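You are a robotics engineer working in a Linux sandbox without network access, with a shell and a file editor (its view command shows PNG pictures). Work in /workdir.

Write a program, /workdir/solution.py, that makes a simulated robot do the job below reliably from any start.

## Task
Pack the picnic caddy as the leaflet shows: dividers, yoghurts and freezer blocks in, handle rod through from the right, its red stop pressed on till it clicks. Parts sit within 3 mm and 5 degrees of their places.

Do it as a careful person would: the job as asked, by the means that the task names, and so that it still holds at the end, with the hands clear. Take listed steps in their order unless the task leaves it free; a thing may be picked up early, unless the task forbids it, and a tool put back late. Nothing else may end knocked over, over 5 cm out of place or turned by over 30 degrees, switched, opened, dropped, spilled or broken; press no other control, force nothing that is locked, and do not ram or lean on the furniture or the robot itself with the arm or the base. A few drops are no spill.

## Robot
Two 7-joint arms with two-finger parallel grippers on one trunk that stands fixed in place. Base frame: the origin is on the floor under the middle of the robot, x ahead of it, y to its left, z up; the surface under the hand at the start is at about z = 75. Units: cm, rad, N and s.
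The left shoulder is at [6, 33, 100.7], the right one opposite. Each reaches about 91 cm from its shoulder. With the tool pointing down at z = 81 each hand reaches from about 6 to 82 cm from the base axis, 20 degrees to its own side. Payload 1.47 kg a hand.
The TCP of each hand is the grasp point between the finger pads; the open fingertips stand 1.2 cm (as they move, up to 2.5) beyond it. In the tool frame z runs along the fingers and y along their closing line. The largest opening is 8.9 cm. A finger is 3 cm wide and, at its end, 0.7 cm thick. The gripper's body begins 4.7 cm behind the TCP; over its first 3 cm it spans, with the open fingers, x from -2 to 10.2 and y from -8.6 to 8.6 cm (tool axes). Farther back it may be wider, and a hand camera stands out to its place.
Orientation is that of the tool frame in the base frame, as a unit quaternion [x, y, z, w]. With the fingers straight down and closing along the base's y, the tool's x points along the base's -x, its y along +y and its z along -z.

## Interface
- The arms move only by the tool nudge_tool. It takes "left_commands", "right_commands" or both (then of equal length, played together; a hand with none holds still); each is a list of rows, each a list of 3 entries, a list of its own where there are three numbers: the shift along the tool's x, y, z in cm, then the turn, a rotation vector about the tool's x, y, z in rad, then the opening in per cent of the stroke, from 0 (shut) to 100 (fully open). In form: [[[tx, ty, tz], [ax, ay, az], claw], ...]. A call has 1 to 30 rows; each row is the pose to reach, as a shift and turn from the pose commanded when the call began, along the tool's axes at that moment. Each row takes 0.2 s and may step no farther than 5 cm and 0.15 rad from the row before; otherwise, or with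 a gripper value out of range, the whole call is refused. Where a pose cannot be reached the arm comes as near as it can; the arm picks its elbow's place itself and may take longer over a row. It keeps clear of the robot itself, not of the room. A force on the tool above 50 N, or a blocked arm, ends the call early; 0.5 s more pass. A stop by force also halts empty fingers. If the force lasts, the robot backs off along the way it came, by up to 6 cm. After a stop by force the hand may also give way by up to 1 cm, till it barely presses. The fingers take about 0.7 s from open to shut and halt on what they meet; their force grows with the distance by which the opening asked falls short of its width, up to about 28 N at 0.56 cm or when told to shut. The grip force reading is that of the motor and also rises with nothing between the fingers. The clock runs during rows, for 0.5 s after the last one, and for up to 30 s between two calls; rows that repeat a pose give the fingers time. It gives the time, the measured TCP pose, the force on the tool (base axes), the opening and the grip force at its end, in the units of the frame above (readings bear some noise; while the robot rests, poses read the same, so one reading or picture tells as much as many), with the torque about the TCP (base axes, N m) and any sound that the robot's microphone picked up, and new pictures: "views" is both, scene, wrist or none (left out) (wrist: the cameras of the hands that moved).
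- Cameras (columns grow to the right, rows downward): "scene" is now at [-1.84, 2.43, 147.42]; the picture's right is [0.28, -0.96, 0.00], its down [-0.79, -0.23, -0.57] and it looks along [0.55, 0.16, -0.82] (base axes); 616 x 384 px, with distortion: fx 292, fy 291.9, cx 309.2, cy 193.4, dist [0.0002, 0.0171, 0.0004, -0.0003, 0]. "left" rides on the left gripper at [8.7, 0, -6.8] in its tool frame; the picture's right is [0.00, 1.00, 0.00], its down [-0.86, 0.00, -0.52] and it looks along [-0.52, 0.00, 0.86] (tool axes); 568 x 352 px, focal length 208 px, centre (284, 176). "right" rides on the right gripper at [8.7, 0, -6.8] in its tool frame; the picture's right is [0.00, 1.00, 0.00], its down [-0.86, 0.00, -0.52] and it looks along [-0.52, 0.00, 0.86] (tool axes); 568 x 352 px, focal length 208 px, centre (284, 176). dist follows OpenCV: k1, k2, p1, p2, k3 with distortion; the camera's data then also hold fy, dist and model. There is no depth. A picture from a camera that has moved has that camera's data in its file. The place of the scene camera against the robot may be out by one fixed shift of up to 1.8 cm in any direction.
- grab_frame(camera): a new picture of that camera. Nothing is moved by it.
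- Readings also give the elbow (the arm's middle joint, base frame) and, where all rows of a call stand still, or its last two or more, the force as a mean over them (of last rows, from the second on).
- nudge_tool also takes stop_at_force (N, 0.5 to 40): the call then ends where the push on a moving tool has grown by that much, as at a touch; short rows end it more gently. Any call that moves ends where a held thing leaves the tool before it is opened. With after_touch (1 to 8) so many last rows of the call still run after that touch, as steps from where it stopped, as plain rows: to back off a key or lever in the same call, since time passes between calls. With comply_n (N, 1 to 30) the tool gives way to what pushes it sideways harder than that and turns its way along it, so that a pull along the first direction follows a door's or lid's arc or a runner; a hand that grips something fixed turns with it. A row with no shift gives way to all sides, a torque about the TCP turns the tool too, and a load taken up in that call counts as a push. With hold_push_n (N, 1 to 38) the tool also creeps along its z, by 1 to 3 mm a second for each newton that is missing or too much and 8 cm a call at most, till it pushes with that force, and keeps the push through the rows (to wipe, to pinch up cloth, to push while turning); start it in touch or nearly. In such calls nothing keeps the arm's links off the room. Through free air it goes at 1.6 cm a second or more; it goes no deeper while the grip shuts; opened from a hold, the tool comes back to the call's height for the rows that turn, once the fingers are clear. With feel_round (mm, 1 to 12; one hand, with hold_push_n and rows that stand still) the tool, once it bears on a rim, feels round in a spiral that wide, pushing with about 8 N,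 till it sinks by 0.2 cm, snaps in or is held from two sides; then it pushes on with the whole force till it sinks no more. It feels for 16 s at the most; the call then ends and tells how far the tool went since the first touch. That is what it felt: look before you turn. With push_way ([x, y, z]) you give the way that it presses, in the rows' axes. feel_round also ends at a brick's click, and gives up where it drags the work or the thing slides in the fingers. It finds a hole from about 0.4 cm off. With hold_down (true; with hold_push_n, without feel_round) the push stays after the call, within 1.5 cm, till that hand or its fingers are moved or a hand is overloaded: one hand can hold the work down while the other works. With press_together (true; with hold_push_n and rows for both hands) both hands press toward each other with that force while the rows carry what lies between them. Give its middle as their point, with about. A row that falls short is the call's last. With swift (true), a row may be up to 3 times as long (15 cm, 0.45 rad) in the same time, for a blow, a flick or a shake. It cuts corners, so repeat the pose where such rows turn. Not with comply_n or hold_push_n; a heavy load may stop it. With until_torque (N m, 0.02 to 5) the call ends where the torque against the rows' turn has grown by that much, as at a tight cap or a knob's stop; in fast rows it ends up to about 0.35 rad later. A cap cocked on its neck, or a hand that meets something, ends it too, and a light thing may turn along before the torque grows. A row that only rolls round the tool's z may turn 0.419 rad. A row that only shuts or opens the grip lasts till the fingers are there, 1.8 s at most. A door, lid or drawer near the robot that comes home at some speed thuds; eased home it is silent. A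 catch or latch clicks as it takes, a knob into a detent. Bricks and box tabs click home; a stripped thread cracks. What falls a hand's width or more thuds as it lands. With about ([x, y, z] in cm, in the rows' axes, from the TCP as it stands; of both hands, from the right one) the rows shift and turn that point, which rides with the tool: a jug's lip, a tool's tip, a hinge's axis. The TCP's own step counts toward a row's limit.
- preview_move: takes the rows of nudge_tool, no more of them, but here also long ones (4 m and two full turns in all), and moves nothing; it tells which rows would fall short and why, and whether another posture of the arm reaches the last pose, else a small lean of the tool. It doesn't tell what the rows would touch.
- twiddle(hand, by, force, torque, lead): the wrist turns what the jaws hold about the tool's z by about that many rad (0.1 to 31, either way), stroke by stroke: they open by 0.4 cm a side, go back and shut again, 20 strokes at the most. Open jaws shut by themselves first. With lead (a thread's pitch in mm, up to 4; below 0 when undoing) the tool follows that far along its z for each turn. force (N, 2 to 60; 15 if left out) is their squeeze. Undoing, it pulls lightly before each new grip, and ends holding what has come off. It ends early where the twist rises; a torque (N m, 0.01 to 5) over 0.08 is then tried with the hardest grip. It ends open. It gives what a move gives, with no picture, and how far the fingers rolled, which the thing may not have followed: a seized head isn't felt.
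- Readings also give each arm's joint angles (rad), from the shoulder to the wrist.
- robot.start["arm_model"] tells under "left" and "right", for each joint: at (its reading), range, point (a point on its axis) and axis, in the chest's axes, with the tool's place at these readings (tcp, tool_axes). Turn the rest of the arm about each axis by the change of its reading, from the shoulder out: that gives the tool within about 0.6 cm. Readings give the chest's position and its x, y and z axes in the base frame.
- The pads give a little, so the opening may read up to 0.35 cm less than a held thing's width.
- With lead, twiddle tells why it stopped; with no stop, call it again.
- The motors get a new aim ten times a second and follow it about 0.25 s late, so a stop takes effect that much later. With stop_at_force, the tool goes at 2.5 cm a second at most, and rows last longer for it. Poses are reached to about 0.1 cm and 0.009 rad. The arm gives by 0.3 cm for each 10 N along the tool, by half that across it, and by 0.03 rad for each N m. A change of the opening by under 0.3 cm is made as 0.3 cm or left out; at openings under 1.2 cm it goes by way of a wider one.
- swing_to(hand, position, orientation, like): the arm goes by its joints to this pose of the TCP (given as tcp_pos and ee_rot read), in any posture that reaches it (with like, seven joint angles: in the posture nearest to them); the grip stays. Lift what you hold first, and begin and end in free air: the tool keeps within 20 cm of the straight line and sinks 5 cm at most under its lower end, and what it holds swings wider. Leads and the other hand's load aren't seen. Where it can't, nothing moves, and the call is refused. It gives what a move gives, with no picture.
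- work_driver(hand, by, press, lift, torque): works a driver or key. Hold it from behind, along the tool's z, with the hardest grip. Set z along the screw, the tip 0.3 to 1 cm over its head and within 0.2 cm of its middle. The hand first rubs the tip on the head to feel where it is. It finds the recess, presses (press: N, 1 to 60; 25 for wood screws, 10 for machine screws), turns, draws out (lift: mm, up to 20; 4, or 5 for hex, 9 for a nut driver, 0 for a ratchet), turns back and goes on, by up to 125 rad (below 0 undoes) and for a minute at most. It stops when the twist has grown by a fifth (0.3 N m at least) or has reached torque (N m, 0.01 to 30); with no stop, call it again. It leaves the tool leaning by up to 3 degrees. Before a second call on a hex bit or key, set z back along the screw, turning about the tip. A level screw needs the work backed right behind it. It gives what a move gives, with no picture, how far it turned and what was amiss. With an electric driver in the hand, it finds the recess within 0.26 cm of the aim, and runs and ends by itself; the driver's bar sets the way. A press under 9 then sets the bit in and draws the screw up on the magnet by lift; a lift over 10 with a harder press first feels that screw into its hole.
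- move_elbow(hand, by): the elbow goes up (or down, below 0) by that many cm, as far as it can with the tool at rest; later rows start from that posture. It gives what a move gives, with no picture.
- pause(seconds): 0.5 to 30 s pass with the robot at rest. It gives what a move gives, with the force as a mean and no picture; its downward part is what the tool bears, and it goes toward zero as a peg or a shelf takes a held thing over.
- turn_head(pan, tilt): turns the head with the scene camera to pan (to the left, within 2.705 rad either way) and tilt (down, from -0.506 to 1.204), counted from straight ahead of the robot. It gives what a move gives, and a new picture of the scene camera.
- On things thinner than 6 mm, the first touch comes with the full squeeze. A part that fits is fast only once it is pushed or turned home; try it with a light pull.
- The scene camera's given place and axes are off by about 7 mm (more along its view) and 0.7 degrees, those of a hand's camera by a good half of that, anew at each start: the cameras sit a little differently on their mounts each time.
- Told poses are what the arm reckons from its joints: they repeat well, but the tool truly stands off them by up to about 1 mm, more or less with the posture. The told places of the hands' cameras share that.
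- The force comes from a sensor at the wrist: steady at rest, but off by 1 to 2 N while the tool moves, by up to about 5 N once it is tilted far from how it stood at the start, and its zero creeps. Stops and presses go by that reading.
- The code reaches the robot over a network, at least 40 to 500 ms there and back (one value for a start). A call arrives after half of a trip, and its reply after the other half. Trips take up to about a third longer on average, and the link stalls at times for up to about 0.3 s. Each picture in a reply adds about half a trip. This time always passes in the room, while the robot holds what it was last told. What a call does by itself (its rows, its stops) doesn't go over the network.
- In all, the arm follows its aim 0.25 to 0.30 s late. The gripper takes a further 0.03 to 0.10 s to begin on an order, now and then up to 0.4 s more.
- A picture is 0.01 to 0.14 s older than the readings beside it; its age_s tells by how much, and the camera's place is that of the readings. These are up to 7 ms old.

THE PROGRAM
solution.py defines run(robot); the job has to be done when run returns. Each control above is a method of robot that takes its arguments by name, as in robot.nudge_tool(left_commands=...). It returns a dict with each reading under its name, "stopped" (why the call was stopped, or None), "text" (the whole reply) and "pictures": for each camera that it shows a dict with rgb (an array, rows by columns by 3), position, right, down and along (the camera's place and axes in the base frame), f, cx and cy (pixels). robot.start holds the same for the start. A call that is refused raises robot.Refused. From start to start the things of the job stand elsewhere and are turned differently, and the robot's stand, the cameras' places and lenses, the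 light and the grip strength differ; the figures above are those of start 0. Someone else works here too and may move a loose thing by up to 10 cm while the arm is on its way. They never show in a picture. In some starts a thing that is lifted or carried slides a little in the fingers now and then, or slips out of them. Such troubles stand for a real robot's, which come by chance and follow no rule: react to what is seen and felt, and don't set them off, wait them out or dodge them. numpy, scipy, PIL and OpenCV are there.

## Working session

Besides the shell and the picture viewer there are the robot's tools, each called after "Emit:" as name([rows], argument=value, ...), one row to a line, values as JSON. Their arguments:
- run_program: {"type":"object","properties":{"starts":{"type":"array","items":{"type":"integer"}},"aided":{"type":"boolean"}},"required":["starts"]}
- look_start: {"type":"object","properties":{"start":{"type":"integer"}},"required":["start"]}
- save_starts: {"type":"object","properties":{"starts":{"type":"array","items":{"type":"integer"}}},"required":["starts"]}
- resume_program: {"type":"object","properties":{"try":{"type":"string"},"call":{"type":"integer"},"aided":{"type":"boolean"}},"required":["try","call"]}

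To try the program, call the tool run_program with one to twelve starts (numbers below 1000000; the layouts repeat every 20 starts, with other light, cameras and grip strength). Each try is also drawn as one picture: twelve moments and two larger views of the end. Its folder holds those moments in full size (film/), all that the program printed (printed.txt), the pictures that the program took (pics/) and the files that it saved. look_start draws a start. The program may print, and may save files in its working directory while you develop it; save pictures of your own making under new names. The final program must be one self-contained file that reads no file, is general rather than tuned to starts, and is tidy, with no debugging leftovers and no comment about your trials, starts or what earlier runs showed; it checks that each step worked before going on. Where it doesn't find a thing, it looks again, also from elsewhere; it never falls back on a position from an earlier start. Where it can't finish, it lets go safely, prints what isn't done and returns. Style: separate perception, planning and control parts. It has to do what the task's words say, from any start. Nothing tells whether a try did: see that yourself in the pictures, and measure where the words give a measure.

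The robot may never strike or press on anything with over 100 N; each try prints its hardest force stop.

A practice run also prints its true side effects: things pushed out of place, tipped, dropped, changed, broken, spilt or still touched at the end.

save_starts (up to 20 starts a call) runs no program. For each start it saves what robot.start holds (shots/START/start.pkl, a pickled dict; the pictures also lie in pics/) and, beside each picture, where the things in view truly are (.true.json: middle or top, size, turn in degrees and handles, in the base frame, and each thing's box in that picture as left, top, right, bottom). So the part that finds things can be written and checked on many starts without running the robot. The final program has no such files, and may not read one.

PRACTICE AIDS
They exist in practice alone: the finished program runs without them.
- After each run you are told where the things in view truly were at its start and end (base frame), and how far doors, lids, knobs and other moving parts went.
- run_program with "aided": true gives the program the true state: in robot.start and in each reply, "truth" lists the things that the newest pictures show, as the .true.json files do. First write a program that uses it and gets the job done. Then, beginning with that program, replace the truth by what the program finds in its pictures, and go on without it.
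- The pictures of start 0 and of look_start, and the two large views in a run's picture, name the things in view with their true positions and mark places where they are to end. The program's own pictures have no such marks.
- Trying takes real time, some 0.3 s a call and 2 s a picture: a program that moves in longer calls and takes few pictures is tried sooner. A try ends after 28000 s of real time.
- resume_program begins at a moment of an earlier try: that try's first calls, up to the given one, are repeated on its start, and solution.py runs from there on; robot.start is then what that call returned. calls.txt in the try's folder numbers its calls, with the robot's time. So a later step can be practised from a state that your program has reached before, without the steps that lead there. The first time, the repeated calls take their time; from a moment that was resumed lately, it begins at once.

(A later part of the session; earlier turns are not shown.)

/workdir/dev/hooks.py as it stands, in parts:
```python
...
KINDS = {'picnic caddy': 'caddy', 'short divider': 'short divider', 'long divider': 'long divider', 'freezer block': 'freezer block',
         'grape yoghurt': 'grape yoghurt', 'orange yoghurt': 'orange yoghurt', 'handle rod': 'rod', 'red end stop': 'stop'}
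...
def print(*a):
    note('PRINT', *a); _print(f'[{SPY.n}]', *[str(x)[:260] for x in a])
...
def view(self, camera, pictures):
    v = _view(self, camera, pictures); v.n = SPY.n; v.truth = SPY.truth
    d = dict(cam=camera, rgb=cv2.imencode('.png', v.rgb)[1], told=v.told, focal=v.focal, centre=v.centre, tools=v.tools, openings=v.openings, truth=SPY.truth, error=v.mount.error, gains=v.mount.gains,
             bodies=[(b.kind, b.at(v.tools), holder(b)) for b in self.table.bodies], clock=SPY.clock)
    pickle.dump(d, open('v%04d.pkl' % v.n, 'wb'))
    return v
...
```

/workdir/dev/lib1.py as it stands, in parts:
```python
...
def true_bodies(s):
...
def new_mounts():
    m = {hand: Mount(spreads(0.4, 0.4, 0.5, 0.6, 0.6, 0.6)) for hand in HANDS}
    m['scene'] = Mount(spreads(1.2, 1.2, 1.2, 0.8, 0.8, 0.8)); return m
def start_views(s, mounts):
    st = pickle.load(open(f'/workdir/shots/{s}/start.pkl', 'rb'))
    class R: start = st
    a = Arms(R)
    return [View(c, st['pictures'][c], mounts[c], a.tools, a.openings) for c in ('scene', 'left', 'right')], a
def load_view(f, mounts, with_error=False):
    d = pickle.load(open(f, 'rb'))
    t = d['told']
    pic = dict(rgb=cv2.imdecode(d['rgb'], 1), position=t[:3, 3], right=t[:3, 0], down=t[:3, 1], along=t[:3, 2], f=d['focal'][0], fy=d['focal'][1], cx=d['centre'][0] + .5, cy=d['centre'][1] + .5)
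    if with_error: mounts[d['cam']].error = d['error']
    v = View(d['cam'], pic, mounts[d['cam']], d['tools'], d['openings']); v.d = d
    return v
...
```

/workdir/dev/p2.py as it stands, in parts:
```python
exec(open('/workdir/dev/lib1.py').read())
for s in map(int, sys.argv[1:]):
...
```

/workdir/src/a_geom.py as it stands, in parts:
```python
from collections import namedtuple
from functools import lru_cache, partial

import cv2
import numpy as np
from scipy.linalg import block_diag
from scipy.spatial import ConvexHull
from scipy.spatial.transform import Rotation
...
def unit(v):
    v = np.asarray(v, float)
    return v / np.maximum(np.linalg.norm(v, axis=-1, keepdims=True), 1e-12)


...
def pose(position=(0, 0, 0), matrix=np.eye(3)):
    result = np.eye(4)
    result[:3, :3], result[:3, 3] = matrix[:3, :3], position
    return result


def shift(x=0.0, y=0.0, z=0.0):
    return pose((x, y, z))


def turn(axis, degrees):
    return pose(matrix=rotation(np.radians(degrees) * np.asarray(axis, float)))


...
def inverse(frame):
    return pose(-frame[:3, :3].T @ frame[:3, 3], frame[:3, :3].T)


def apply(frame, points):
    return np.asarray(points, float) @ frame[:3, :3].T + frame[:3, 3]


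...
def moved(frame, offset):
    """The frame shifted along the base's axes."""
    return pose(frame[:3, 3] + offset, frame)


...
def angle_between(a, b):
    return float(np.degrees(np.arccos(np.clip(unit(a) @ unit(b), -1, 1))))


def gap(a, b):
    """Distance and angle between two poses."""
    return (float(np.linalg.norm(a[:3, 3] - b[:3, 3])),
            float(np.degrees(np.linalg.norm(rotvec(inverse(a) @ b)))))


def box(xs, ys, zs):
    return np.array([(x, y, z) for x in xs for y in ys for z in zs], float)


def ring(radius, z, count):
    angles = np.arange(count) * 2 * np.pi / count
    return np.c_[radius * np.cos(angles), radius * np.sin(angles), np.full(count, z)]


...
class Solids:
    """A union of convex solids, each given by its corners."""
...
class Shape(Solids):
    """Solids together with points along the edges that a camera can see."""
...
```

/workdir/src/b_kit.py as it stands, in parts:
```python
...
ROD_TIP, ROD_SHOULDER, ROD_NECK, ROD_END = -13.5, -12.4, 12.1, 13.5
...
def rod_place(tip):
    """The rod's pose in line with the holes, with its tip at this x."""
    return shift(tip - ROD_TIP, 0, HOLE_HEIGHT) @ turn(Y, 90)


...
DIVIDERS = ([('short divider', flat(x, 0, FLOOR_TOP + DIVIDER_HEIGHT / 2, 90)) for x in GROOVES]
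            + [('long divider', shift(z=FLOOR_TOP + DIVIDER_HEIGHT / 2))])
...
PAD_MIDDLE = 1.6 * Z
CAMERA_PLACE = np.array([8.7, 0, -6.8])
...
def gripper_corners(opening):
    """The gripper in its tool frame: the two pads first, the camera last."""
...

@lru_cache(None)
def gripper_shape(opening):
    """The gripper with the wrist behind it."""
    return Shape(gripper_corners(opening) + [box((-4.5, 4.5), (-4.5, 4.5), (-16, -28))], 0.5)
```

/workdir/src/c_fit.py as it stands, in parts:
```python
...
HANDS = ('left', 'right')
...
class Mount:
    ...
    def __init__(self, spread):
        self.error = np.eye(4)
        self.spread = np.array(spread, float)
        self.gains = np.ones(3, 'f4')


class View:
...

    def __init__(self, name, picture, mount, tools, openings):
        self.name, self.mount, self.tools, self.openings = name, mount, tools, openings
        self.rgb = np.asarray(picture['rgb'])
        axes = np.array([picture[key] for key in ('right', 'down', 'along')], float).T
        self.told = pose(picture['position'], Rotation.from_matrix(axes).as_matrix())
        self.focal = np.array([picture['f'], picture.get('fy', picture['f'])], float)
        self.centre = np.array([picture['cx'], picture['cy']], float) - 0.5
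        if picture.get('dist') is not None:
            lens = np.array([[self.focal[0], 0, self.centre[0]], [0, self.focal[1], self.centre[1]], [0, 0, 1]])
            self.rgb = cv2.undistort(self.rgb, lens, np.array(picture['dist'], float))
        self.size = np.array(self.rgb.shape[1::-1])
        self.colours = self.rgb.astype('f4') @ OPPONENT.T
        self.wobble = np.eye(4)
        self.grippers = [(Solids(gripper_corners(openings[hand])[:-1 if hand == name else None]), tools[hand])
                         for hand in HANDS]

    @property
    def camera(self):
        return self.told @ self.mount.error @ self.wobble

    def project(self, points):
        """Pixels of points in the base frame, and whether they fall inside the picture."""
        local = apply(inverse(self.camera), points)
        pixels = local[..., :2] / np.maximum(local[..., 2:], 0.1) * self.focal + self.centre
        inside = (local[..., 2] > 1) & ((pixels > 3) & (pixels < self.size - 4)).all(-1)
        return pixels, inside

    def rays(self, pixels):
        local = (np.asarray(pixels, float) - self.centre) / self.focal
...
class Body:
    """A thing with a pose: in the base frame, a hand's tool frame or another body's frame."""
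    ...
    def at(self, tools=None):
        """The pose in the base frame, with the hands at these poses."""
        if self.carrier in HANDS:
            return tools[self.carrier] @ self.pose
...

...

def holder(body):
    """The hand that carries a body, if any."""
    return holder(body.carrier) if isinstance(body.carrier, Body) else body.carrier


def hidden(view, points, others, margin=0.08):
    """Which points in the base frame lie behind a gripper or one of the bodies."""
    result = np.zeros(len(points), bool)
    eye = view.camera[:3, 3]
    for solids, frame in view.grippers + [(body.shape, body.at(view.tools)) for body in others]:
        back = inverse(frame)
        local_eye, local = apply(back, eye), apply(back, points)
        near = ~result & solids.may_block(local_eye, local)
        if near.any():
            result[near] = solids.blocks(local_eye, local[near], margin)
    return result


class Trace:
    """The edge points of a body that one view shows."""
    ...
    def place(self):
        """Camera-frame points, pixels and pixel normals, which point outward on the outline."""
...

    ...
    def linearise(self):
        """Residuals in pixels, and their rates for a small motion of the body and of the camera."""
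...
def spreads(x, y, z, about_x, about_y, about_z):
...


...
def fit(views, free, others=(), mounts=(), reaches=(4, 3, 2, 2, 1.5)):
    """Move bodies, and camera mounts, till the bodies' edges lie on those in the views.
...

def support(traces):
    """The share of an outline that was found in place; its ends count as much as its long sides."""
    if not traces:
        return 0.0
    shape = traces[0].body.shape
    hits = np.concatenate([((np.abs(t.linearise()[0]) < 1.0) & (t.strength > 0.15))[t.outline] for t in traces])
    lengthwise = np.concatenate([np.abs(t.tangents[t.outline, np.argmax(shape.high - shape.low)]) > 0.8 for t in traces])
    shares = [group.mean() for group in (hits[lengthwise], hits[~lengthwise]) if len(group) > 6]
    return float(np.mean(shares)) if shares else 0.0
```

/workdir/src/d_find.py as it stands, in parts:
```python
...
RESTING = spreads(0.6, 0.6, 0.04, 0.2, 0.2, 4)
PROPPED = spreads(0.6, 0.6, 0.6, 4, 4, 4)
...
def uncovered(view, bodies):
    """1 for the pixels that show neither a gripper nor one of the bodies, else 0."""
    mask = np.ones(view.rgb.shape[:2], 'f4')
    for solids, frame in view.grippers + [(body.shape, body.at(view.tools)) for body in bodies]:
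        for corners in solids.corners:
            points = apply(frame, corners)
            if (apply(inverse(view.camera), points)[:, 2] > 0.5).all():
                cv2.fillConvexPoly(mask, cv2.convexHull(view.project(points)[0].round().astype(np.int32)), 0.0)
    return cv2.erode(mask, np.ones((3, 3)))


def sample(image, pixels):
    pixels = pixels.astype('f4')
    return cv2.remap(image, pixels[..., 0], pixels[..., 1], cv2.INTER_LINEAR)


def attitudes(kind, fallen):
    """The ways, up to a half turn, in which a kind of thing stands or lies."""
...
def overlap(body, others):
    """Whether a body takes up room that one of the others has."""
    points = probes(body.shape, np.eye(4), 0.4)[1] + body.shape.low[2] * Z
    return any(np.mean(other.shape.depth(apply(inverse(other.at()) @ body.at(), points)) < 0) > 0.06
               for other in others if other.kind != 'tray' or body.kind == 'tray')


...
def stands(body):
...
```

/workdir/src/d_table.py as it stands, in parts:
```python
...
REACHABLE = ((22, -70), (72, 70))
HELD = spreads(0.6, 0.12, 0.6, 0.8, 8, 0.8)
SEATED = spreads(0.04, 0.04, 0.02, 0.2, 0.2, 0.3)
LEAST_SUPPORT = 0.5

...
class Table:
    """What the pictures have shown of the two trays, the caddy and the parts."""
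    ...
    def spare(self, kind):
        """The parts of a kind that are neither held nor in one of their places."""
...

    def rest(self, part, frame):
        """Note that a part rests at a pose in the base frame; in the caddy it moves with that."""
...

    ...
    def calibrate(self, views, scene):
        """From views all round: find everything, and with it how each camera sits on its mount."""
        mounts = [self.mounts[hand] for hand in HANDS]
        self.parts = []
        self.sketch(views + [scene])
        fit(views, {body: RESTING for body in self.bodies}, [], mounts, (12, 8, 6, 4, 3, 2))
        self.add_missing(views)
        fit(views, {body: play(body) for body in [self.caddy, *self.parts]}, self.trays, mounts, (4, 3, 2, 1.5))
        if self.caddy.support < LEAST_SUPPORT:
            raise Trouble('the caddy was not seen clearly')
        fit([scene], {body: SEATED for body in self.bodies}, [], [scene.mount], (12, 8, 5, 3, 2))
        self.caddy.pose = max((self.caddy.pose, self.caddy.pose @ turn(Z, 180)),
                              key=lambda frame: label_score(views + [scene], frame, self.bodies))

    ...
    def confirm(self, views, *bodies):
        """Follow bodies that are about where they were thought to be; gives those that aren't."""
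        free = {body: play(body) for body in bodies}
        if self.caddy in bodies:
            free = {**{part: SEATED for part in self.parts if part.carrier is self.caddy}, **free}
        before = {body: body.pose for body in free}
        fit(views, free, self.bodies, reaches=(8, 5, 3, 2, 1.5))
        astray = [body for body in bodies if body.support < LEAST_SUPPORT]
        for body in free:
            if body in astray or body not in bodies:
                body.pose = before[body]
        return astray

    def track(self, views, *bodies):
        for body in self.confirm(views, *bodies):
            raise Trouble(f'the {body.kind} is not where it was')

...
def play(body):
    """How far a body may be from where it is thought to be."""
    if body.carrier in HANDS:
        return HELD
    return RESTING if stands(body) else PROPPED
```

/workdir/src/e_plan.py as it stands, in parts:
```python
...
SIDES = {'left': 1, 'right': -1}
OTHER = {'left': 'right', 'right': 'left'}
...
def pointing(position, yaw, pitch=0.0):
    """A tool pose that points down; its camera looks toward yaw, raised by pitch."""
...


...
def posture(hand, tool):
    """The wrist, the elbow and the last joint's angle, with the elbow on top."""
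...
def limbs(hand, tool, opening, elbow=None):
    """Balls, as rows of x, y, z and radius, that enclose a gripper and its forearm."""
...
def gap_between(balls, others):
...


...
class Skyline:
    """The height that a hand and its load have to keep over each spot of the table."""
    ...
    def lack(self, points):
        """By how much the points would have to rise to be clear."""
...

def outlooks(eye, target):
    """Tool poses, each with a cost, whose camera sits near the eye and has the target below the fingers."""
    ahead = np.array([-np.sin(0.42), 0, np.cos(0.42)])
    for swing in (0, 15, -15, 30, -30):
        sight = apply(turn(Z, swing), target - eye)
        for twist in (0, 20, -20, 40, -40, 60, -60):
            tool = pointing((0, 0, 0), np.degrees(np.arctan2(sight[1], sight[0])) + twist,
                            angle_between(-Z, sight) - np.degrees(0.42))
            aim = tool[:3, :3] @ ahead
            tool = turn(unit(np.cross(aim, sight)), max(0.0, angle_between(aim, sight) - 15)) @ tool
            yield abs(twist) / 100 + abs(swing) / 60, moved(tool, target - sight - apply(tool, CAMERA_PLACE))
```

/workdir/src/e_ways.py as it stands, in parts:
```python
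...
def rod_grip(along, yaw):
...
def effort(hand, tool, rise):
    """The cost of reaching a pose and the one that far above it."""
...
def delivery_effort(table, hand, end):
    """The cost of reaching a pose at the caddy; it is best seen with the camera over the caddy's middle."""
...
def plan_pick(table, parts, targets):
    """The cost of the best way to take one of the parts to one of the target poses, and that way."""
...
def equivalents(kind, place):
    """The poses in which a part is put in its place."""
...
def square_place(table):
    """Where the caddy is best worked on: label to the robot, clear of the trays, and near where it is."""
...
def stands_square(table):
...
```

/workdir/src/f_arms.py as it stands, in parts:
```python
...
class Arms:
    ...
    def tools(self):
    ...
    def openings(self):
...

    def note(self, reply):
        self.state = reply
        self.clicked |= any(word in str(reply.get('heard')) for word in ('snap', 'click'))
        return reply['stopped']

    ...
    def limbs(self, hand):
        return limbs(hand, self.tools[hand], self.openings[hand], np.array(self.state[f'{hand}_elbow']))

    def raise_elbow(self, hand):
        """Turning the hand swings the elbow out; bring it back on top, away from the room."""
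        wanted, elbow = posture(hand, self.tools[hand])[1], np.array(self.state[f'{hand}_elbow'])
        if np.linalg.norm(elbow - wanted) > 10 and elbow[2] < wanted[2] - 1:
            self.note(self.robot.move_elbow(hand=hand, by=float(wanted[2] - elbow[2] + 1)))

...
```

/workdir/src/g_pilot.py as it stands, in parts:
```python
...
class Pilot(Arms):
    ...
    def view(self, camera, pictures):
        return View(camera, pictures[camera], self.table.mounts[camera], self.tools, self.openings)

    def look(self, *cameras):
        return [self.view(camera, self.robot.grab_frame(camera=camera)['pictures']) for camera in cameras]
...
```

```bash
cd /workdir && cp -r src old/src_012 && python - <<'E'
import re
def sub(f, a, b, n=1):
    s=open(f).read(); assert s.count(a)>=1, (f,a); open(f,'w').write(s.replace(a,b) if n==0 else s.replace(a,b,n))
# --- the robot hides things with its forearms too
sub('src/b_kit.py', '''@lru_cache(None)
def gripper_shape(opening):
    """The gripper with the wrist behind it."""
    return Shape(gripper_corners(opening) + [box((-4.5, 4.5), (-4.5, 4.5), (-16, -28))], 0.5)
''', '''WRIST = box((-4.5, 4.5), (-4.5, 4.5), (-16, -28))


@lru_cache(None)
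def gripper_shape(opening):
    """The gripper with the wrist behind it."""
    return Shape(gripper_corners(opening) + [WRIST], 0.5)


def arm_solids(tool, opening, elbow, with_camera):
    """A gripper and the forearm that leads to it, in the tool frame."""
    forearm = np.vstack([joint + box(*[(-6, 6)] * 3) for joint in (-25 * Z, apply(inverse(tool), elbow))])
    return Solids(gripper_corners(opening)[:None if with_camera else -1] + [WRIST, forearm])
''')
sub('src/c_fit.py', '''    def __init__(self, name, picture, mount, tools, openings):
        self.name, self.mount, self.tools, self.openings = name, mount, tools, openings
''', '''    def __init__(self, name, picture, mount, tools, openings, elbows):
        self.name, self.mount, self.tools = name, mount, tools
''')
sub('src/c_fit.py', '''        self.grippers = [(Solids(gripper_corners(openings[hand])[:-1 if hand == name else None]), tools[hand])
                         for hand in HANDS]
''', '''        self.arms = [(arm_solids(tools[hand], openings[hand], elbows[hand], hand != name), tools[hand])
                     for hand in HANDS]
''')
sub('src/c_fit.py','view.grippers','view.arms',0); sub('src/d_find.py','view.grippers','view.arms',0); sub('dev/lib1.py','view.grippers','view.arms',0)
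sub('src/c_fit.py','lie behind a gripper or','lie behind an arm or'); sub('src/d_find.py','neither a gripper nor','neither an arm nor')
sub('src/c_fit.py','''def holder(body):''','''def sample(image, pixels):
    pixels = pixels.astype('f4')
    return cv2.remap(image, pixels[..., 0], pixels[..., 1], cv2.INTER_LINEAR)


def holder(body):''')
sub('src/d_find.py','''def sample(image, pixels):
    pixels = pixels.astype('f4')
    return cv2.remap(image, pixels[..., 0], pixels[..., 1], cv2.INTER_LINEAR)


''','')
s=open('src/c_fit.py').read()
s+='''

def edge_maps(view, blur):
    """For each of eight directions, how distinct an edge across it lies within so many pixels."""
    colours = cv2.GaussianBlur(view.colours, (0, 0), 0.8)
    across, down = (cv2.Sobel(colours, -1, dx, 1 - dx, scale=0.125) for dx in (1, 0))
    whole = (across ** 2 + down ** 2).sum(2) + 1e-6
    maps = []
    for c, s, _ in ring(1, 0, 16)[:8]:
        share = ((c * across + s * down) ** 2).sum(2)
        maps.append(cv2.dilate((share / (share + 5.0 ** 2) * (share / whole) ** 3).astype('f4'),
                               np.ones((2 * blur + 1,) * 2)))
    return np.array(maps)


def scan(views, body, others, count=3):
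    """The likeliest poses of a body that slid and turned a little: on the table, or between the pads."""
    plane = shift(*PAD_MIDDLE) @ turn(X, 90) if body.carrier in HANDS else pose(body.pose[:3, 3])
    in_plane = inverse(plane) @ body.pose
    radius = np.linalg.norm(apply(in_plane, body.shape.skeleton)[:, :2], axis=1).max()
    spins = body.shape.profile and abs(in_plane[2, 2]) > 0.95
    angles = np.linspace(-24, 24, 2 * round(1.7 * radius) + 1) if not spins else [0.0]
    slides = np.stack(np.meshgrid(*[np.linspace(-2, 2, 21)] * 2, [0], indexing='ij'), -1).reshape(-1, 3)
    scores = np.zeros((len(angles), len(slides)))
    for view in views:
        trace, frame = Trace(view, body, others), body.at(view.tools) @ inverse(in_plane)
        if trace.outline.sum() < 10:
            continue
        maps = edge_maps(view, int(np.ceil(0.1 * view.focal[0] / gap(frame, view.camera)[0])))
        points, tangents = trace.points[trace.outline], trace.tangents[trace.outline]
        lengthwise = runs_lengthwise(body.shape, tangents)
        weights = 1 / (np.where(lengthwise, lengthwise.sum(), (~lengthwise).sum()) + 15)
        for row, angle in zip(scores, angles):
            turned = frame @ turn(Z, angle) @ in_plane
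            ways = view.project(apply(turned, points + 0.1 * tangents))[0] - view.project(apply(turned, points))[0]
            directions = np.round(np.arctan2(ways[:, 0], -ways[:, 1]) * 8 / np.pi).astype(int) % 8
            pixels, inside = view.project(apply(turned, points) + (slides @ frame[:3, :3].T)[:, None])
            columns, lines = np.moveaxis(np.where(inside[..., None], pixels.round(), 0).astype(int), -1, 0)
            row += (maps[directions, lines, columns] * inside) @ weights
    scores = scores.reshape(len(angles), 21, 21)
    peaks = np.argwhere(scores >= maximum_filter(scores, 5))
    return [plane @ shift(*slides[21 * i + j]) @ turn(Z, angles[k]) @ in_plane
            for k, i, j in sorted(peaks, key=lambda peak: -scores[tuple(peak)])[:count]]
'''
a=s.index('def support(traces):'); b=s.index('def edge_maps')
s=s[:a]+'''def runs_lengthwise(shape, tangents):
    return np.abs(tangents[:, np.argmax(shape.high - shape.low)]) > 0.8


def support(traces):
    """The share of an outline that was found in place.

    Its ends count as much as its long sides, and each view about as much as any other.
    """
    total, weight = 0.0, 1e-6
    for trace in traces:
        hits = (np.abs(trace.linearise()[0]) < 1.0) & (trace.strength > 0.15)
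        lengthwise = runs_lengthwise(trace.body.shape, trace.tangents)
        for group in (hits[trace.outline & lengthwise], hits[trace.outline & ~lengthwise]):
            total += group.sum() / (len(group) + 15)
            weight += len(group) / (len(group) + 15)
    return float(total / weight)


'''+s[b:]
open('src/c_fit.py','w').write(s)
sub('src/a_geom.py','from scipy.spatial import ConvexHull','from scipy.ndimage import maximum_filter\nfrom scipy.spatial import ConvexHull')
sub('src/d_find.py',"for other in others if other.kind != 'tray' or body.kind == 'tray')","for other in others if other.kind != 'tray' and not holder(other))")
sub('src/d_table.py','HELD = spreads(0.6, 0.12, 0.6, 0.8, 8, 0.8)','HELD = spreads(0.15, 0.1, 0.15, 0.6, 1.5, 0.6)')
sub('src/d_table.py','LEAST_SUPPORT = 0.5','LEAST_SUPPORT, AMPLE_SUPPORT = 0.55, 0.85')
sub('src/d_table.py','''        fit(views, {body: play(body) for body in [self.caddy, *self.parts]}, self.trays, mounts, (4, 3, 2, 1.5))
''','''        fit(views, {body: RESTING if stands(body) else PROPPED for body in [self.caddy, *self.parts]},
            self.trays, mounts, (4, 3, 2, 1.5))
''')
sub('src/d_table.py','''        fit(views, free, self.bodies, reaches=(8, 5, 3, 2, 1.5))
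        astray''','''        fit(views, free, self.bodies, reaches=(4, 3, 2, 1.5))
        for body in bodies:
            if body.shown and body.support < AMPLE_SUPPORT:
                self.try_around(views, body, before[body])
        astray''')
sub('src/d_table.py','''    def track(self, views, *bodies):''','''    def try_around(self, views, body, origin):
        """Fit a body anew from the likeliest poses near one, and keep a fit that is clearly better."""
        others = [other for other in self.bodies if other is not body]
        fits = [(body.support + 0.08, body.pose, body.support)]
        body.pose = origin
        for body.pose in scan(views, body, others):
            fit(views, {body: play(body)}, others, reaches=(4, 3, 2, 1.5))
            fits.append((body.support * body.shown, body.pose, body.support))
        _, body.pose, body.support = max(fits, key=lambda option: option[0])
        body.shown = True

    def track(self, views, *bodies):''')
sub('src/d_table.py','''    if body.carrier in HANDS:
        return HELD
    return RESTING if stands(body) else PROPPED
''','''    return HELD if body.carrier in HANDS else RESTING
''')
sub('src/g_pilot.py','self.tools, self.openings)\n\n    def look','self.tools, self.openings, self.elbows)\n\n    def look')
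sub('src/f_arms.py','''    def note(self, reply):''','''    @property
    def elbows(self):
        return {hand: np.array(self.state[f'{hand}_elbow'], float) for hand in HANDS}

    def note(self, reply):''')
sub('src/f_arms.py',"np.array(self.state[f'{hand}_elbow']))\n\n    def raise","self.elbows[hand])\n\n    def raise")
sub('src/f_arms.py',"posture(hand, self.tools[hand])[1], np.array(self.state[f'{hand}_elbow'])","posture(hand, self.tools[hand])[1], self.elbows[hand]")
sub('dev/hooks.py','openings=v.openings,','openings=self.openings, elbows=self.elbows,')
sub('dev/hooks.py','(b.kind, b.at(v.tools), holder(b))','(b.kind, b.at(v.tools), holder(b), b.carrier is self.table.caddy)')
sub('dev/lib1.py',"d['tools'], d['openings']);","d['tools'], d['openings'], d.get('elbows') or {h: posture(h, d['tools'][h])[1] for h in HANDS});")
sub('dev/lib1.py',"a.tools, a.openings)","a.tools, a.openings, a.elbows)")
E
cat >> dev/lib1.py <<'E'
def load_table(d, mounts=None):
    T = Table()
    if mounts: T.mounts = mounts
    B = [Body(b[0], inverse(d['tools'][b[2]]) @ b[1], b[2]) if b[2] else Body(b[0], b[1]) for b in d['bodies']]
    T.trays, T.caddy, T.parts = B[:2], B[2], B[3:]
    for p in T.parts:
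        if not p.carrier and not T.caddy.carrier: T.rest(p, p.pose)
    return T
def true_err(b, v):
    T = [t for t in v.d['truth'] or [] if any(n in t['name'] and k == b.kind for n, k in KINDS.items())]
    if not T: return np.full(3, np.nan)
    p = b.at(v.tools)[:3, 3] + 7.85 * Z * (b.kind == 'caddy')
    return p - min(T, key=lambda t: np.linalg.norm(p - t['centre']))['centre']
E
cat > dev/s1.py <<'E'
# offline: held part, perturbed in the fingers; does confirm get it back?
exec(open('/workdir/dev/lib1.py').read())
import os
rng=np.random.default_rng(1)
for run in sys.argv[1:]:
    ns=sorted(int(f[-8:-4]) for f in glob.glob(f'/workdir/runs/{run}/v*.pkl')); last=None; seen=set()
    for n in ns:
        if n-1 in ns: continue
        grp=[n]
        while grp[-1]+1 in ns: grp.append(grp[-1]+1)
        m=new_mounts(); V=[load_view(f'/workdir/runs/{run}/v{k:04d}.pkl',m,True) for k in grp]
        if len(V[0].d['bodies'])<10 or len(V)>2: continue
        T=load_table(V[0].d,m); held=[p for p in T.parts if p.carrier in HANDS]
        if not held: continue
        p=held[0]; key=(p.kind,sum(q.carrier is T.caddy for q in T.parts))
        if key in seen: continue
        seen.add(key)
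        t0=time.time(); T.confirm(V,T.caddy,p); ref=p.pose; out=f'{run} {n} {p.kind} {len(V)}v s{p.support:.2f} {true_err(p,V[0])} {time.time()-t0:.1f}s:'
        for k in range(4):
            a=[0.3,0.6,1.0,1.5][k]
            p.pose=shift(*PAD_MIDDLE)@shift(rng.uniform(-a,a),0,rng.uniform(-a,a))@turn(Y,rng.uniform(-12,12)*a)@shift(*-PAD_MIDDLE)@ref
            t0=time.time(); T.confirm(V,p); out+=f' | {gap(ref,p.pose)[0]:.2f}/{angle_between(ref[:3,2],p.pose[:3,2]):.1f} s{p.support:.2f}'
        print(out,f'{time.time()-t0:.1f}s',flush=True)
E
(python dev/s1.py 012_start5 > /tmp/a.txt 2>&1 &) ; python dev/s1.py 012_start2 2>&1 | tail -14; sleep 15; cat /tmp/a.txt
```

```text
012_start2 37 short divider 2v s0.98 [0.06 0.01 0.  ] 0.4s: | 0.04/0.3 s0.92 | 0.14/0.0 s0.97 | 0.03/0.0 s0.98 | 0.02/0.1 s0.96 0.4s
012_start2 63 short divider 2v s0.95 [0.13 0.06 0.06] 0.3s: | 0.03/0.1 s0.97 | 0.09/0.1 s0.97 | 0.03/0.0 s0.96 | 0.04/0.1 s0.97 0.4s
012_start2 86 short divider 2v s0.96 [0.12 0.08 0.12] 0.5s: | 0.10/0.1 s0.96 | 0.33/4.3 s0.87 | 0.38/4.1 s0.89 | 0.03/0.1 s0.96 0.5s
012_start2 113 long divider 2v s0.97 [0.01 0.01 0.07] 0.5s: | 0.07/0.0 s0.98 | 0.05/0.1 s0.98 | 0.01/0.0 s0.96 | 0.05/0.0 s0.97 0.9s
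012_start2 154 freezer block 1v s0.90 [ 0.04  0.05 -0.06] 0.2s: | 0.06/0.4 s0.95 | 0.10/0.5 s0.88 | 0.25/1.7 s0.78 | 0.22/1.7 s0.78 0.2s
012_start2 170 freezer block 1v s0.85 [-0.03 -0.01 -0.02] 0.6s: | 0.06/0.1 s0.84 | 0.26/2.7 s0.80 | 0.06/0.1 s0.85 | 0.10/1.0 s0.80 0.2s
012_start2 186 grape yoghurt 1v s0.90 [0.03 0.06 0.05] 0.2s: | 0.11/0.8 s0.84 | 0.36/3.0 s0.83 | 0.19/0.8 s0.85 | 0.20/0.9 s0.87 0.2s
012_start2 218 grape yoghurt 1v s0.90 [0.04 0.01 0.08] 0.2s: | 0.10/0.1 s0.84 | 0.16/0.4 s0.89 | 0.13/0.3 s0.87 | 0.05/0.2 s0.91 0.2s
012_start2 235 grape yoghurt 1v s0.91 [ 0.   -0.05 -0.04] 0.3s: | 0.30/1.7 s0.91 | 0.06/0.9 s0.91 | 0.04/0.2 s0.87 | 0.33/1.6 s0.88 0.2s
012_start2 252 orange yoghurt 1v s0.89 [-0.02 -0.01  0.14] 0.3s: | 0.15/1.4 s0.86 | 0.07/0.2 s0.81 | 0.03/0.2 s0.86 | 0.09/0.8 s0.85 0.2s
012_start5 36 short divider 2v s0.98 [-0.01 -0.05  0.03] 0.3s: | 0.08/0.4 s0.98 | 0.01/0.2 s0.98 | 0.01/0.1 s0.97 | 0.05/0.4 s0.98 0.5s
012_start5 61 short divider 2v s0.94 [ 0.04 -0.01  0.03] 0.3s: | 0.07/0.2 s0.94 | 0.09/0.1 s0.91 | 0.07/0.1 s0.93 | 0.09/0.4 s0.90 0.4s
012_start5 84 short divider 2v s0.93 [ 0.13 -0.04  0.01] 0.5s: | 0.08/0.3 s0.93 | 0.01/0.1 s0.93 | 0.04/0.2 s0.93 | 0.05/0.7 s0.89 0.4s
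012_start5 110 long divider 2v s0.91 [-0.04  0.07  0.07] 1.7s: | 0.15/0.1 s0.95 | 0.17/0.1 s0.95 | 0.11/0.2 s0.96 | 0.10/0.2 s0.96 0.8s
012_start5 135 freezer block 1v s0.90 [-0.02  0.06 -0.04] 0.2s: | 0.09/0.3 s0.92 | 0.24/1.7 s0.76 | 0.05/0.5 s0.92 | 0.15/1.5 s0.82 0.3s
012_start5 150 freezer block 1v s0.90 [-0.05  0.05 -0.01] 0.2s: | 0.20/1.5 s0.79 | 0.26/3.1 s0.75 | 0.14/1.1 s0.81 | 0.15/1.2 s0.80 0.2s
012_start5 165 grape yoghurt 1v s0.88 [-0.08  0.09  0.03] 0.3s: | 0.06/0.3 s0.85 | 0.35/4.3 s0.75 | 0.14/1.0 s0.92 | 0.20/0.8 s0.94 0.2s
012_start5 183 grape yoghurt 1v s0.85 [ 0.    0.03 -0.  ] 0.4s: | 0.15/0.6 s0.91 | 0.02/0.3 s0.83 | 0.03/0.3 s0.84 | 0.12/0.7 s0.90 0.2s
012_start5 198 grape yoghurt 1v s0.91 [ 0.02  0.04 -0.01] 0.2s: | 0.33/3.7 s0.94 | 0.04/1.2 s0.88 | 0.07/0.3 s0.91 | 0.50/4.0 s0.77 0.2s
012_start5 215 orange yoghurt 1v s0.90 [-0.07 -0.09  0.09] 0.3s: | 0.22/1.4 s0.90 | 0.06/0.2 s0.90 | 0.03/0.1 s0.92 | 0.10/0.2 s0.91 0.0s
012_start5 232 orange yoghurt 1v s0.86 [-0.    0.17  0.19] 0.2s: | 0.03/0.1 s0.86 | 0.28/3.1 s0.84 | 0.04/0.1 s0.86 | 0.01/0.1 s0.85 0.2s
012_start5 247 orange yoghurt 1v s0.89 [-0.06  0.09  0.13] 0.2s: | 0.16/0.8 s0.82 | 0.03/0.0 s0.88 | 0.05/0.0 s0.88 | 0.18/0.3 s0.89 0.2s
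012_start5 281 rod 2v s0.88 [-0.   -0.07  0.01] 1.2s: | 0.04/0.0 s0.90 | 0.06/0.1 s0.85 | 0.01/0.0 s0.88 | 0.02/0.1 s0.89 0.7s
012_start5 326 rod 1v s0.86 [-0.01  0.03  0.08] 1.0s: | 0.47/1.8 s0.91 | 1.45/3.7 s0.71 | 0.30/1.2 s0.91 | 2.52/1.9 s0.73 0.2s
```

```bash
cd /workdir && python - <<'E'
def sub(f, a, b, n=1):
    s=open(f).read(); assert s.count(a)>=1, (f,a); open(f,'w').write(s.replace(a,b) if n==0 else s.replace(a,b,n))
sub('src/d_table.py','0.55, 0.85','0.55, 0.92'); sub('src/d_table.py','body.support + 0.08','body.support + 0.05')
s=open('src/e_plan.py').read(); a=s.index('def outlooks')
s=s[:a]+'''def outlooks(eye, target):
    """Tool poses, each with a cost, whose camera sits near the eye and has the target below the fingers."""
    ahead = np.array([-np.sin(0.42), 0, np.cos(0.42)])
    for swing, stretch, rise in product((0, 12, -12), (1, 1.25, 0.8), (0, 5)):
        sight = apply(turn(Z, swing), target - eye) * stretch - rise * Z
        for twist in (0, 20, -20, 40, -40, 60, -60):
            tool = pointing((0, 0, 0), np.degrees(np.arctan2(sight[1], sight[0])) + twist,
                            angle_between(-Z, sight) - np.degrees(0.42))
            aim = tool[:3, :3] @ ahead
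            tool = turn(unit(np.cross(aim, sight)), max(0.0, angle_between(aim, sight) - 15)) @ tool
            cost = abs(twist) / 100 + abs(swing) / 60 + abs(stretch - 1) + rise / 25
            yield cost, moved(tool, target - sight - apply(tool, CAMERA_PLACE))
'''
open('src/e_plan.py','w').write(s)
sub('src/a_geom.py','from functools import lru_cache, partial\n','from functools import lru_cache, partial\nfrom itertools import product\n')
E
cat > dev/p4.py <<'E'
exec(open('/workdir/dev/lib1.py').read())
for s in map(int, sys.argv[1:]):
    T=Table(); B=true_bodies(s); T.trays=B[:2]; T.caddy=[b for b in B if b.kind=='caddy'][0]; T.parts=[b for b in B[2:] if b.kind!='caddy']
    if not stands_square(T): T.caddy.pose=square_place(T)
    C=T.caddy.pose; out=f'{s} {C[:2,3].round(0)} trays {T.trays[0].pose[1,3]:.0f} {T.trays[1].pose[1,3]:.0f}:'
    def best(h, eye, target, other, op):
        L=limbs(OTHER[h],other,op); sky=Skyline(T); pts=gripper_shape(5.0).skeleton
        o=[(c+effort(h,t,0)+max(0,5-gap_between(limbs(h,t,5),L))/3,c,effort(h,t,0),gap_between(limbs(h,t,5),L),t) for c,t in outlooks(*apply(C,[eye,target]))]
        b=min(o,key=lambda x:x[0]); e=apply(inverse(C),apply(b[4],CAMERA_PLACE))-target
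        return f' {h[0]} c{b[1]:.1f} e{b[2]:.1f} g{b[3]:.0f} az{np.degrees(np.arctan2(e[0],-e[1])):.0f} l{sky.lack(apply(b[4],pts)):.0f}|'
    for kind,place in DIVIDERS:
        ps=equivalents(kind,place); c,w=plan_pick(T,T.spare(kind),[C@p for p in ps]); hand=w.hand
        place=min(ps,key=lambda p: delivery_effort(T,hand,C@p@w.grip))
        x = place[0, 3] + 2.0 * SIDES[hand] * (kind == 'long divider')
        out+=best(OTHER[hand],(x + 19 * SIDES[hand], -19, 25), (x, 0, 6),C@shift(z=6)@place@w.grip,0.5)
        T.rest(w.part,C@place)
    out+=best('left',(11,-18,28),(15,0,13),C@rod_place(15)@rod_grip(ROD_NECK-1.8,180),1.3)
    out+=best('right',(12,-21,24),(-5,0,12),C@rod_place(-9)@rod_grip(ROD_TIP+4.5,0),1.3)
    print(out,flush=True)
E
(python dev/p4.py 0 1 2 3 4 5 6 7 8 9 > /tmp/a.txt 2>&1 &) ; python dev/p4.py 10 11 12 13 14 15 16 17 18 19 >/tmp/b.txt 2>&1; sleep 3; cat /tmp/a.txt /tmp/b.txt
```

```text
0 [46. 18.] trays 51 -13: r c0.2 e0.2 g8 az45 l-7| r c0.4 e0.0 g7 az33 l-9| r c0.4 e0.0 g7 az33 l-9| r c0.4 e0.0 g9 az33 l-9| l c0.2 e0.0 g18 az-13 l-10| r c0.0 e0.2 g8 az39 l-10|
1 [46. 20.] trays 50 -11: r c0.4 e0.0 g7 az33 l-9| r c0.4 e0.0 g7 az33 l-9| r c0.4 e0.1 g7 az33 l-9| r c0.4 e0.0 g9 az33 l-9| l c0.2 e0.0 g18 az-13 l-10| r c0.2 e0.0 g7 az39 l-10|
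2 [61. 10.] trays 42 -23: r c0.4 e0.0 g8 az57 l-9| r c0.4 e0.0 g8 az57 l-9| r c0.2 e0.1 g8 az57 l-9| r c0.4 e0.0 g8 az57 l-9| l c0.2 e0.0 g17 az-13 l-10| r c0.4 e0.0 g7 az51 l-10|
3 [49. 18.] trays 49 -14: r c0.4 e0.0 g6 az33 l-9| r c0.4 e0.0 g7 az33 l-9| r c0.4 e0.0 g7 az33 l-9| r c0.4 e0.0 g9 az33 l-9| l c0.2 e0.0 g18 az-13 l-10| r c0.2 e0.0 g7 az39 l-10|
4 [59. 20.] trays 57 -10: r c0.4 e0.1 g6 az33 l-9| r c0.4 e0.1 g8 az57 l-8| r c0.4 e0.0 g8 az57 l-9| r c0.4 e0.1 g8 az57 l-9| l c0.2 e0.1 g18 az-13 l-10| r c0.2 e0.1 g5 az27 l-10|
5 [49.  0.] trays 31 -30: r c0.4 e0.0 g7 az33 l-9| r c0.4 e0.0 g8 az57 l-9| r c0.2 e0.2 g8 az57 l-9| r c0.4 e0.0 g8 az57 l-9| l c0.0 e0.1 g14 az-13 l-10| r c0.2 e0.0 g8 az27 l-10|
6 [52.  1.] trays 31 -32: r c0.4 e0.0 g8 az57 l-9| r c0.2 e0.2 g8 az57 l-8| r c0.2 e0.0 g7 az45 l-9| r c0.2 e0.1 g8 az57 l-9| l c0.0 e0.1 g14 az-13 l-10| r c0.4 e0.0 g7 az51 l-10|
7 [60. 11.] trays 41 -20: r c0.4 e0.0 g6 az33 l-9| r c0.4 e0.1 g8 az57 l-9| r c0.4 e0.0 g8 az57 l-9| r c0.4 e0.0 g8 az57 l-9| l c0.2 e0.1 g18 az-13 l-10| r c0.2 e0.0 g6 az27 l-10|
8 [45. 11.] trays 41 -22: r c0.4 e0.0 g7 az33 l-9| r c0.4 e0.0 g7 az33 l-9| r c0.4 e0.1 g7 az33 l-9| r c0.4 e0.0 g9 az33 l-9| l c0.0 e0.1 g16 az-13 l-10| r c0.2 e0.0 g7 az39 l-10|
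9 [54. 20.] trays 50 -10: r c0.4 e0.1 g7 az33 l-9| r c0.4 e0.0 g8 az57 l-8| r c0.4 e0.0 g8 az57 l-9| r c0.4 e0.0 g7 az57 l-9| l c0.2 e0.0 g18 az-13 l-10| r c0.2 e0.1 g7 az27 l-10|
10 [50.  0.] trays 34 -32: r c0.4 e0.0 g8 az57 l-9| r c0.4 e0.0 g8 az57 l-9| r c0.2 e0.0 g8 az57 l-9| r c0.2 e0.1 g8 az57 l-9| l c0.0 e0.0 g14 az-13 l-10| r c0.4 e0.0 g8 az27 l-10|
11 [48. 27.] trays 57 -10: r c0.2 e0.2 g6 az45 l-7| r c0.4 e0.0 g6 az33 l-9| r c0.4 e0.0 g7 az33 l-9| r c0.4 e0.0 g9 az33 l-9| l c0.2 e0.2 g18 az-13 l-10| r c0.0 e0.2 g7 az39 l-10|
12 [52.  8.] trays 39 -25: r c0.4 e0.0 g7 az33 l-9| r c0.4 e0.0 g8 az57 l-8| r c0.4 e0.0 g8 az57 l-9| r c0.4 e0.0 g8 az57 l-9| l c0.2 e0.0 g18 az-13 l-10| r c0.2 e0.0 g8 az27 l-10|
13 [53.  5.] trays 36 -25: r c0.4 e0.0 g7 az33 l-9| r c0.4 e0.1 g7 az33 l-9| r c0.4 e0.0 g8 az57 l-9| r c0.4 e0.0 g8 az57 l-9| l c0.2 e0.0 g18 az-13 l-10| r c0.2 e0.0 g7 az39 l-10|
14 [40.  7.] trays 37 -24: r c0.2 e0.2 g8 az33 l-9| r c0.4 e0.0 g7 az33 l-9| r c0.6 e0.2 g8 az33 l-13| r c0.4 e0.1 g9 az33 l-9| l c0.0 e0.0 g15 az-13 l-10| r c0.2 e0.0 g8 az27 l-10|
15 [59. 11.] trays 43 -20: r c0.4 e0.1 g8 az57 l-9| r c0.4 e0.0 g8 az57 l-8| r c0.4 e0.0 g8 az57 l-9| r c0.4 e0.0 g8 az57 l-9| l c0.2 e0.0 g18 az-13 l-10| r c0.2 e0.2 g6 az27 l-10|
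16 [37. 15.] trays 47 -16: r c0.2 e0.0 g8 az45 l-7| r c0.2 e0.0 g7 az33 l-9| r c0.2 e0.2 g8 az33 l-9| r c0.2 e0.1 g9 az33 l-9| l c0.0 e0.0 g16 az-13 l-10| r c0.0 e0.0 g8 az39 l-10|
17 [45.  6.] trays 37 -25: r c0.4 e0.0 g7 az33 l-9| r c0.4 e0.0 g8 az57 l-9| r c0.4 e0.1 g8 az57 l-9| r c0.4 e0.0 g8 az57 l-9| l c0.0 e0.0 g15 az-13 l-10| r c0.2 e0.0 g8 az27 l-10|
18 [52. 15.] trays 48 -15: r c0.4 e0.0 g7 az33 l-9| r c0.4 e0.0 g7 az33 l-9| r c0.4 e0.0 g8 az57 l-9| r c0.4 e0.1 g9 az33 l-9| l c0.2 e0.0 g18 az-13 l-10| r c0.2 e0.0 g7 az39 l-10|
19 [50.  5.] trays 38 -28: r c0.4 e0.1 g7 az33 l-9| r c0.4 e0.0 g8 az57 l-8| r c0.4 e0.0 g8 az57 l-9| r c0.4 e0.0 g8 az57 l-9| l c0.0 e0.1 g15 az-13 l-10| r c0.2 e0.0 g8 az27 l-10|
```

```bash
cd /workdir && awk '$1>=60 && $1<=100' runs/012_start14/notes.txt | cut -c1-170 | grep -v "^[0-9]* [0-9]*    !" | head -34; awk '$1>=66 && $1<=86' runs/012_start14/log.txt | cut -c1-150; cat runs/016_start14/printed.txt | cut -c1-250
```

```text
60 103   see l+r | caddy s0.98 d0.02/0.0 err[0.03 0.03 0.07] tilt 0 | short divider@l s0.97 d0.03/0.0 err[ 0.09  0.04 -0.01] tilt 1
61 106   feel left 5 True short [ 0.03 -0.01  4.91] [-0.1  0.1 -0.1]
62 107 PRINT put in the short divider: it does not go into its grooves
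62 107 RECOVER
67 110   see s+l+r | caddy s0.94 d0.02/0.0 err[0.05 0.03 0.06] tilt 0
67 110   see s+l+r | freezer block s0.95 d0.05/0.8 err[ 0.1  -0.07  0.02] tilt 0 | freezer block s0.99 d0.03/0.7 err[ 0.06 -0.02 -0.01] tilt 0 | grape yoghurt s0.12 d0.00
67 110 FORGET grape yoghurt [ 38.01 -20.34  80.33]
67 110 FORGET grape yoghurt [ 38.24 -12.75  80.33]
67 110 FORGET orange yoghurt [ 28.83 -20.08  80.34]
75 129   see r+r+r+r | caddy s0.94 d0.10/0.0 err[-0.05 -0.    0.06] tilt 0
75 129   see r+r+r+r | freezer block s0.93 d0.06/0.4 err[ 0.04 -0.05 -0.  ] tilt 0 | freezer block s0.94 d0.05/0.5 err[ 0.01 -0.04 -0.02] tilt 0 | grape yoghurt s0.89 d0.
68 nudge_tool 115.6 {} ('R', 19, [41.98, -20.32, 99.04], [2.0, -39.9, 129.38], -1.948, 8.89, [0.0, 0.0, 0.1]) 
70 nudge_tool 120.1 {} ('R', 18, [42.05, -20.37, 98.99], [3.01, -36.3, 130.09], -0.635, 8.89, [0.2, 0.3, 0.2]) 
72 nudge_tool 124.6 {} ('R', 18, [42.03, -20.34, 98.98], [5.71, -33.79, 130.49], 0.757, 8.89, [-0.3, -0.3, 0.1]) 
74 nudge_tool 128.7 {} ('R', 16, [41.92, -20.37, 99.02], [2.11, -33.8, 130.2], 2.253, 8.89, [-0.1, -0.1, 0.1]) 
own 0.2 0 True [0.22 0.08 0.49] [0.23 0.06 0.49] [ 0.2  -0.01  0.52] [ 0.18 -0.02  0.67] 11 [-0.4  0.5  0.7] [([39.7, 7.1, 82.8], -90.0, 0), ([40.1, 12.8, 82.6], 0.0, 3)]
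own -0.2 0 True [-0.17 -0.04  0.75] [-0.19 -0.09  1.22] 3 [0.6 0.4 0.1] [([39.8, 7.2, 82.8], -90.0, 0), ([39.7, 12.9, 82.1], 0.0, 4)]
own 0 0.2 True [0.03 0.19 0.72] [-0.    0.23  0.76] [0.03 0.17 0.9 ] [-0.01  0.09  1.19] 11 [0.8 2.1 1.5] [([39.7, 7.3, 82.8], -90.0, 0), ([40.0, 12.7, 82.1], 1.0, 8)]
own 0.15 -0.15 False [ 0.17 -0.15  1.15] 0 [-0.1  0.1 -0.2] [([39.7, 7.3, 82.8], -90.0, 0), ([40.1, 13.0, 82.2], 0.0, 8)]
round 0.2 0 False [ 0.21 -0.05  1.06] 0 [0.2 0.2 0.1] [([39.7, 7.3, 82.8], -90.0, 0), ([40.2, 12.9, 82.3], 0.0, 8)]
round -0.2 0 False [-0.31 -0.11  1.14] 0 [-0.1  1.5  0.8] [([39.7, 7.3, 82.8], -90.0, 0), ([39.6, 12.9, 82.2], 0.0, 8)]
round 0 0.2 False [0.01 0.23 1.1 ] 0 [-0.3  0.5 -0.1] [([39.7, 7.3, 82.8], -90.0, 0), ([40.0, 12.6, 82.2], 0.0, 8)]
round 0.15 -0.15 False [ 0.11 -0.13  1.07] 0 [-0.2  0.3 -0.1] [([39.7, 7.3, 82.8], -90.0, 0), ([40.1, 13.0, 82.3], 0.0, 8)]
```

```bash
cd /workdir && awk '$1>=34 && $1<=62' runs/012_start14/notes.txt | cut -c1-170 | grep -v "^[0-9]* [0-9]*    !" | head -34; awk '$1>=36 && $1<=62' runs/012_start14/log.txt | cut -c1-150
```

```text
39 86   see l+r | caddy s0.98 d0.08/0.1 err[0.1  0.03 0.06] tilt 0 | short divider@l s0.99 d0.04/0.6 err[0.02 0.03 0.04] tilt 0
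40 89   feel left 6 False short [0.01 0.05 0.01] [-0.2  0.2 -0.2]
42 89   see l+r | caddy s0.98 d0.02/0.1 err[0.11 0.02 0.07] tilt 0 | short divider@l s0.96 d0.06/0.1 err[ 0.   -0.02  0.  ] tilt 1
45 91   see l+r | caddy s0.97 d0.01/0.0 err[0.1  0.03 0.07] tilt 0 | short divider@l s0.98 d0.04/0.2 err[0.06 0.03 0.  ] tilt 0
48 92   see l+r | caddy s0.98 d0.01/0.0 err[0.09 0.02 0.07] tilt 0 | short divider@l s0.96 d0.02/0.1 err[0.09 0.04 0.02] tilt 1
49 95   feel left 5 True short [ 0.   -0.02  4.94] [-0.2  0.1  0.2]
52 96   see l+r | caddy s0.98 d0.00/0.0 err[0.09 0.02 0.07] tilt 0 | short divider@l s0.99 d0.04/0.1 err[0.05 0.04 0.03] tilt 1
53 98   feel left 5 True short [ 0.05 -0.03  4.91] [0.  0.3 0.1]
56 100   see l+r | caddy s0.98 d0.02/0.1 err[0.01 0.02 0.08] tilt 0 | short divider@l s0.96 d0.02/0.1 err[-0.01  0.03 -0.05] tilt 1
57 102   feel left 5 True short [-0.01  0.    4.89] [-0.2  0.3 -0.1]
60 103   see l+r | caddy s0.98 d0.02/0.0 err[0.03 0.03 0.07] tilt 0 | short divider@l s0.97 d0.03/0.0 err[ 0.09  0.04 -0.01] tilt 1
61 106   feel left 5 True short [ 0.03 -0.01  4.91] [-0.1  0.1 -0.1]
62 107 PRINT put in the short divider: it does not go into its grooves
62 107 RECOVER
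36 nudge_tool 82.9 {} ('R', 17, [31.17, -8.62, 100.64], [-1.29, -46.01, 126.51], -1.721, 8.89, [-0.2, -0.1, -0.3]) 
37 nudge_tool 85.8 {} ('R', 11, [26.0, 4.7, 98.62], [3.29, -39.8, 129.51], -2.098, 8.89, [0.2, -0.3, -0.1]) 
40 nudge_tool 89.1 {'stop_at_force': 6} ('L', 10, [39.88, 12.88, 87.17], [7.31, 31.71, 130.41], 0.543, 0.47, [-0.2, 0.2, -0.2]) 
43 nudge_tool 90.8 {} ('L', 2, [39.85, 12.76, 86.34], [7.79, 31.49, 130.4], 0.531, 0.47, [0.2, 0.2, -0.2]) 
46 nudge_tool 92.5 {} ('L', 2, [39.86, 12.86, 86.26], [7.79, 31.49, 130.4], 0.546, 0.47, [0.1, 0.0, -0.3]) 
49 nudge_tool 94.7 {'stop_at_force': 5} ('L', 30, [39.86, 12.84, 85.71], [8.1, 31.3, 130.28], 0.548, 0.47, [-0.2, 0.1, 0.2]) STOP
50 nudge_tool 96.0 {} ('L', 3, [39.85, 12.86, 86.28], [7.81, 31.51, 130.4], 0.546, 0.47, [0.1, 0.1, -0.3]) 
53 nudge_tool 98.5 {'stop_at_force': 5} ('L', 30, [39.9, 12.83, 85.69], [8.09, 31.29, 130.3], 0.548, 0.47, [0.0, 0.3, 0.1]) STOP
54 nudge_tool 99.8 {} ('L', 3, [39.88, 12.84, 86.3], [7.81, 31.5, 130.4], 0.545, 0.47, [-0.2, 0.3, -0.4]) 
57 nudge_tool 102.2 {'stop_at_force': 5} ('L', 30, [39.87, 12.84, 85.67], [8.21, 31.3, 130.32], 0.548, 0.47, [-0.2, 0.3, -0.1]) STOP
58 nudge_tool 103.4 {} ('L', 3, [39.86, 12.84, 86.34], [7.7, 31.5, 130.39], 0.545, 0.47, [0.0, 0.2, -0.4]) 
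61 nudge_tool 105.9 {'stop_at_force': 5} ('L', 30, [39.89, 12.83, 85.69], [8.19, 31.3, 130.3], 0.546, 0.47, [-0.1, 0.1, -0.1]) STOP
62 nudge_tool 107.2 {} ('L', 3, [39.87, 12.86, 86.39], [7.68, 31.51, 130.4], 0.545, 0.47, [0.4, 0.6, -0.2]) 
```

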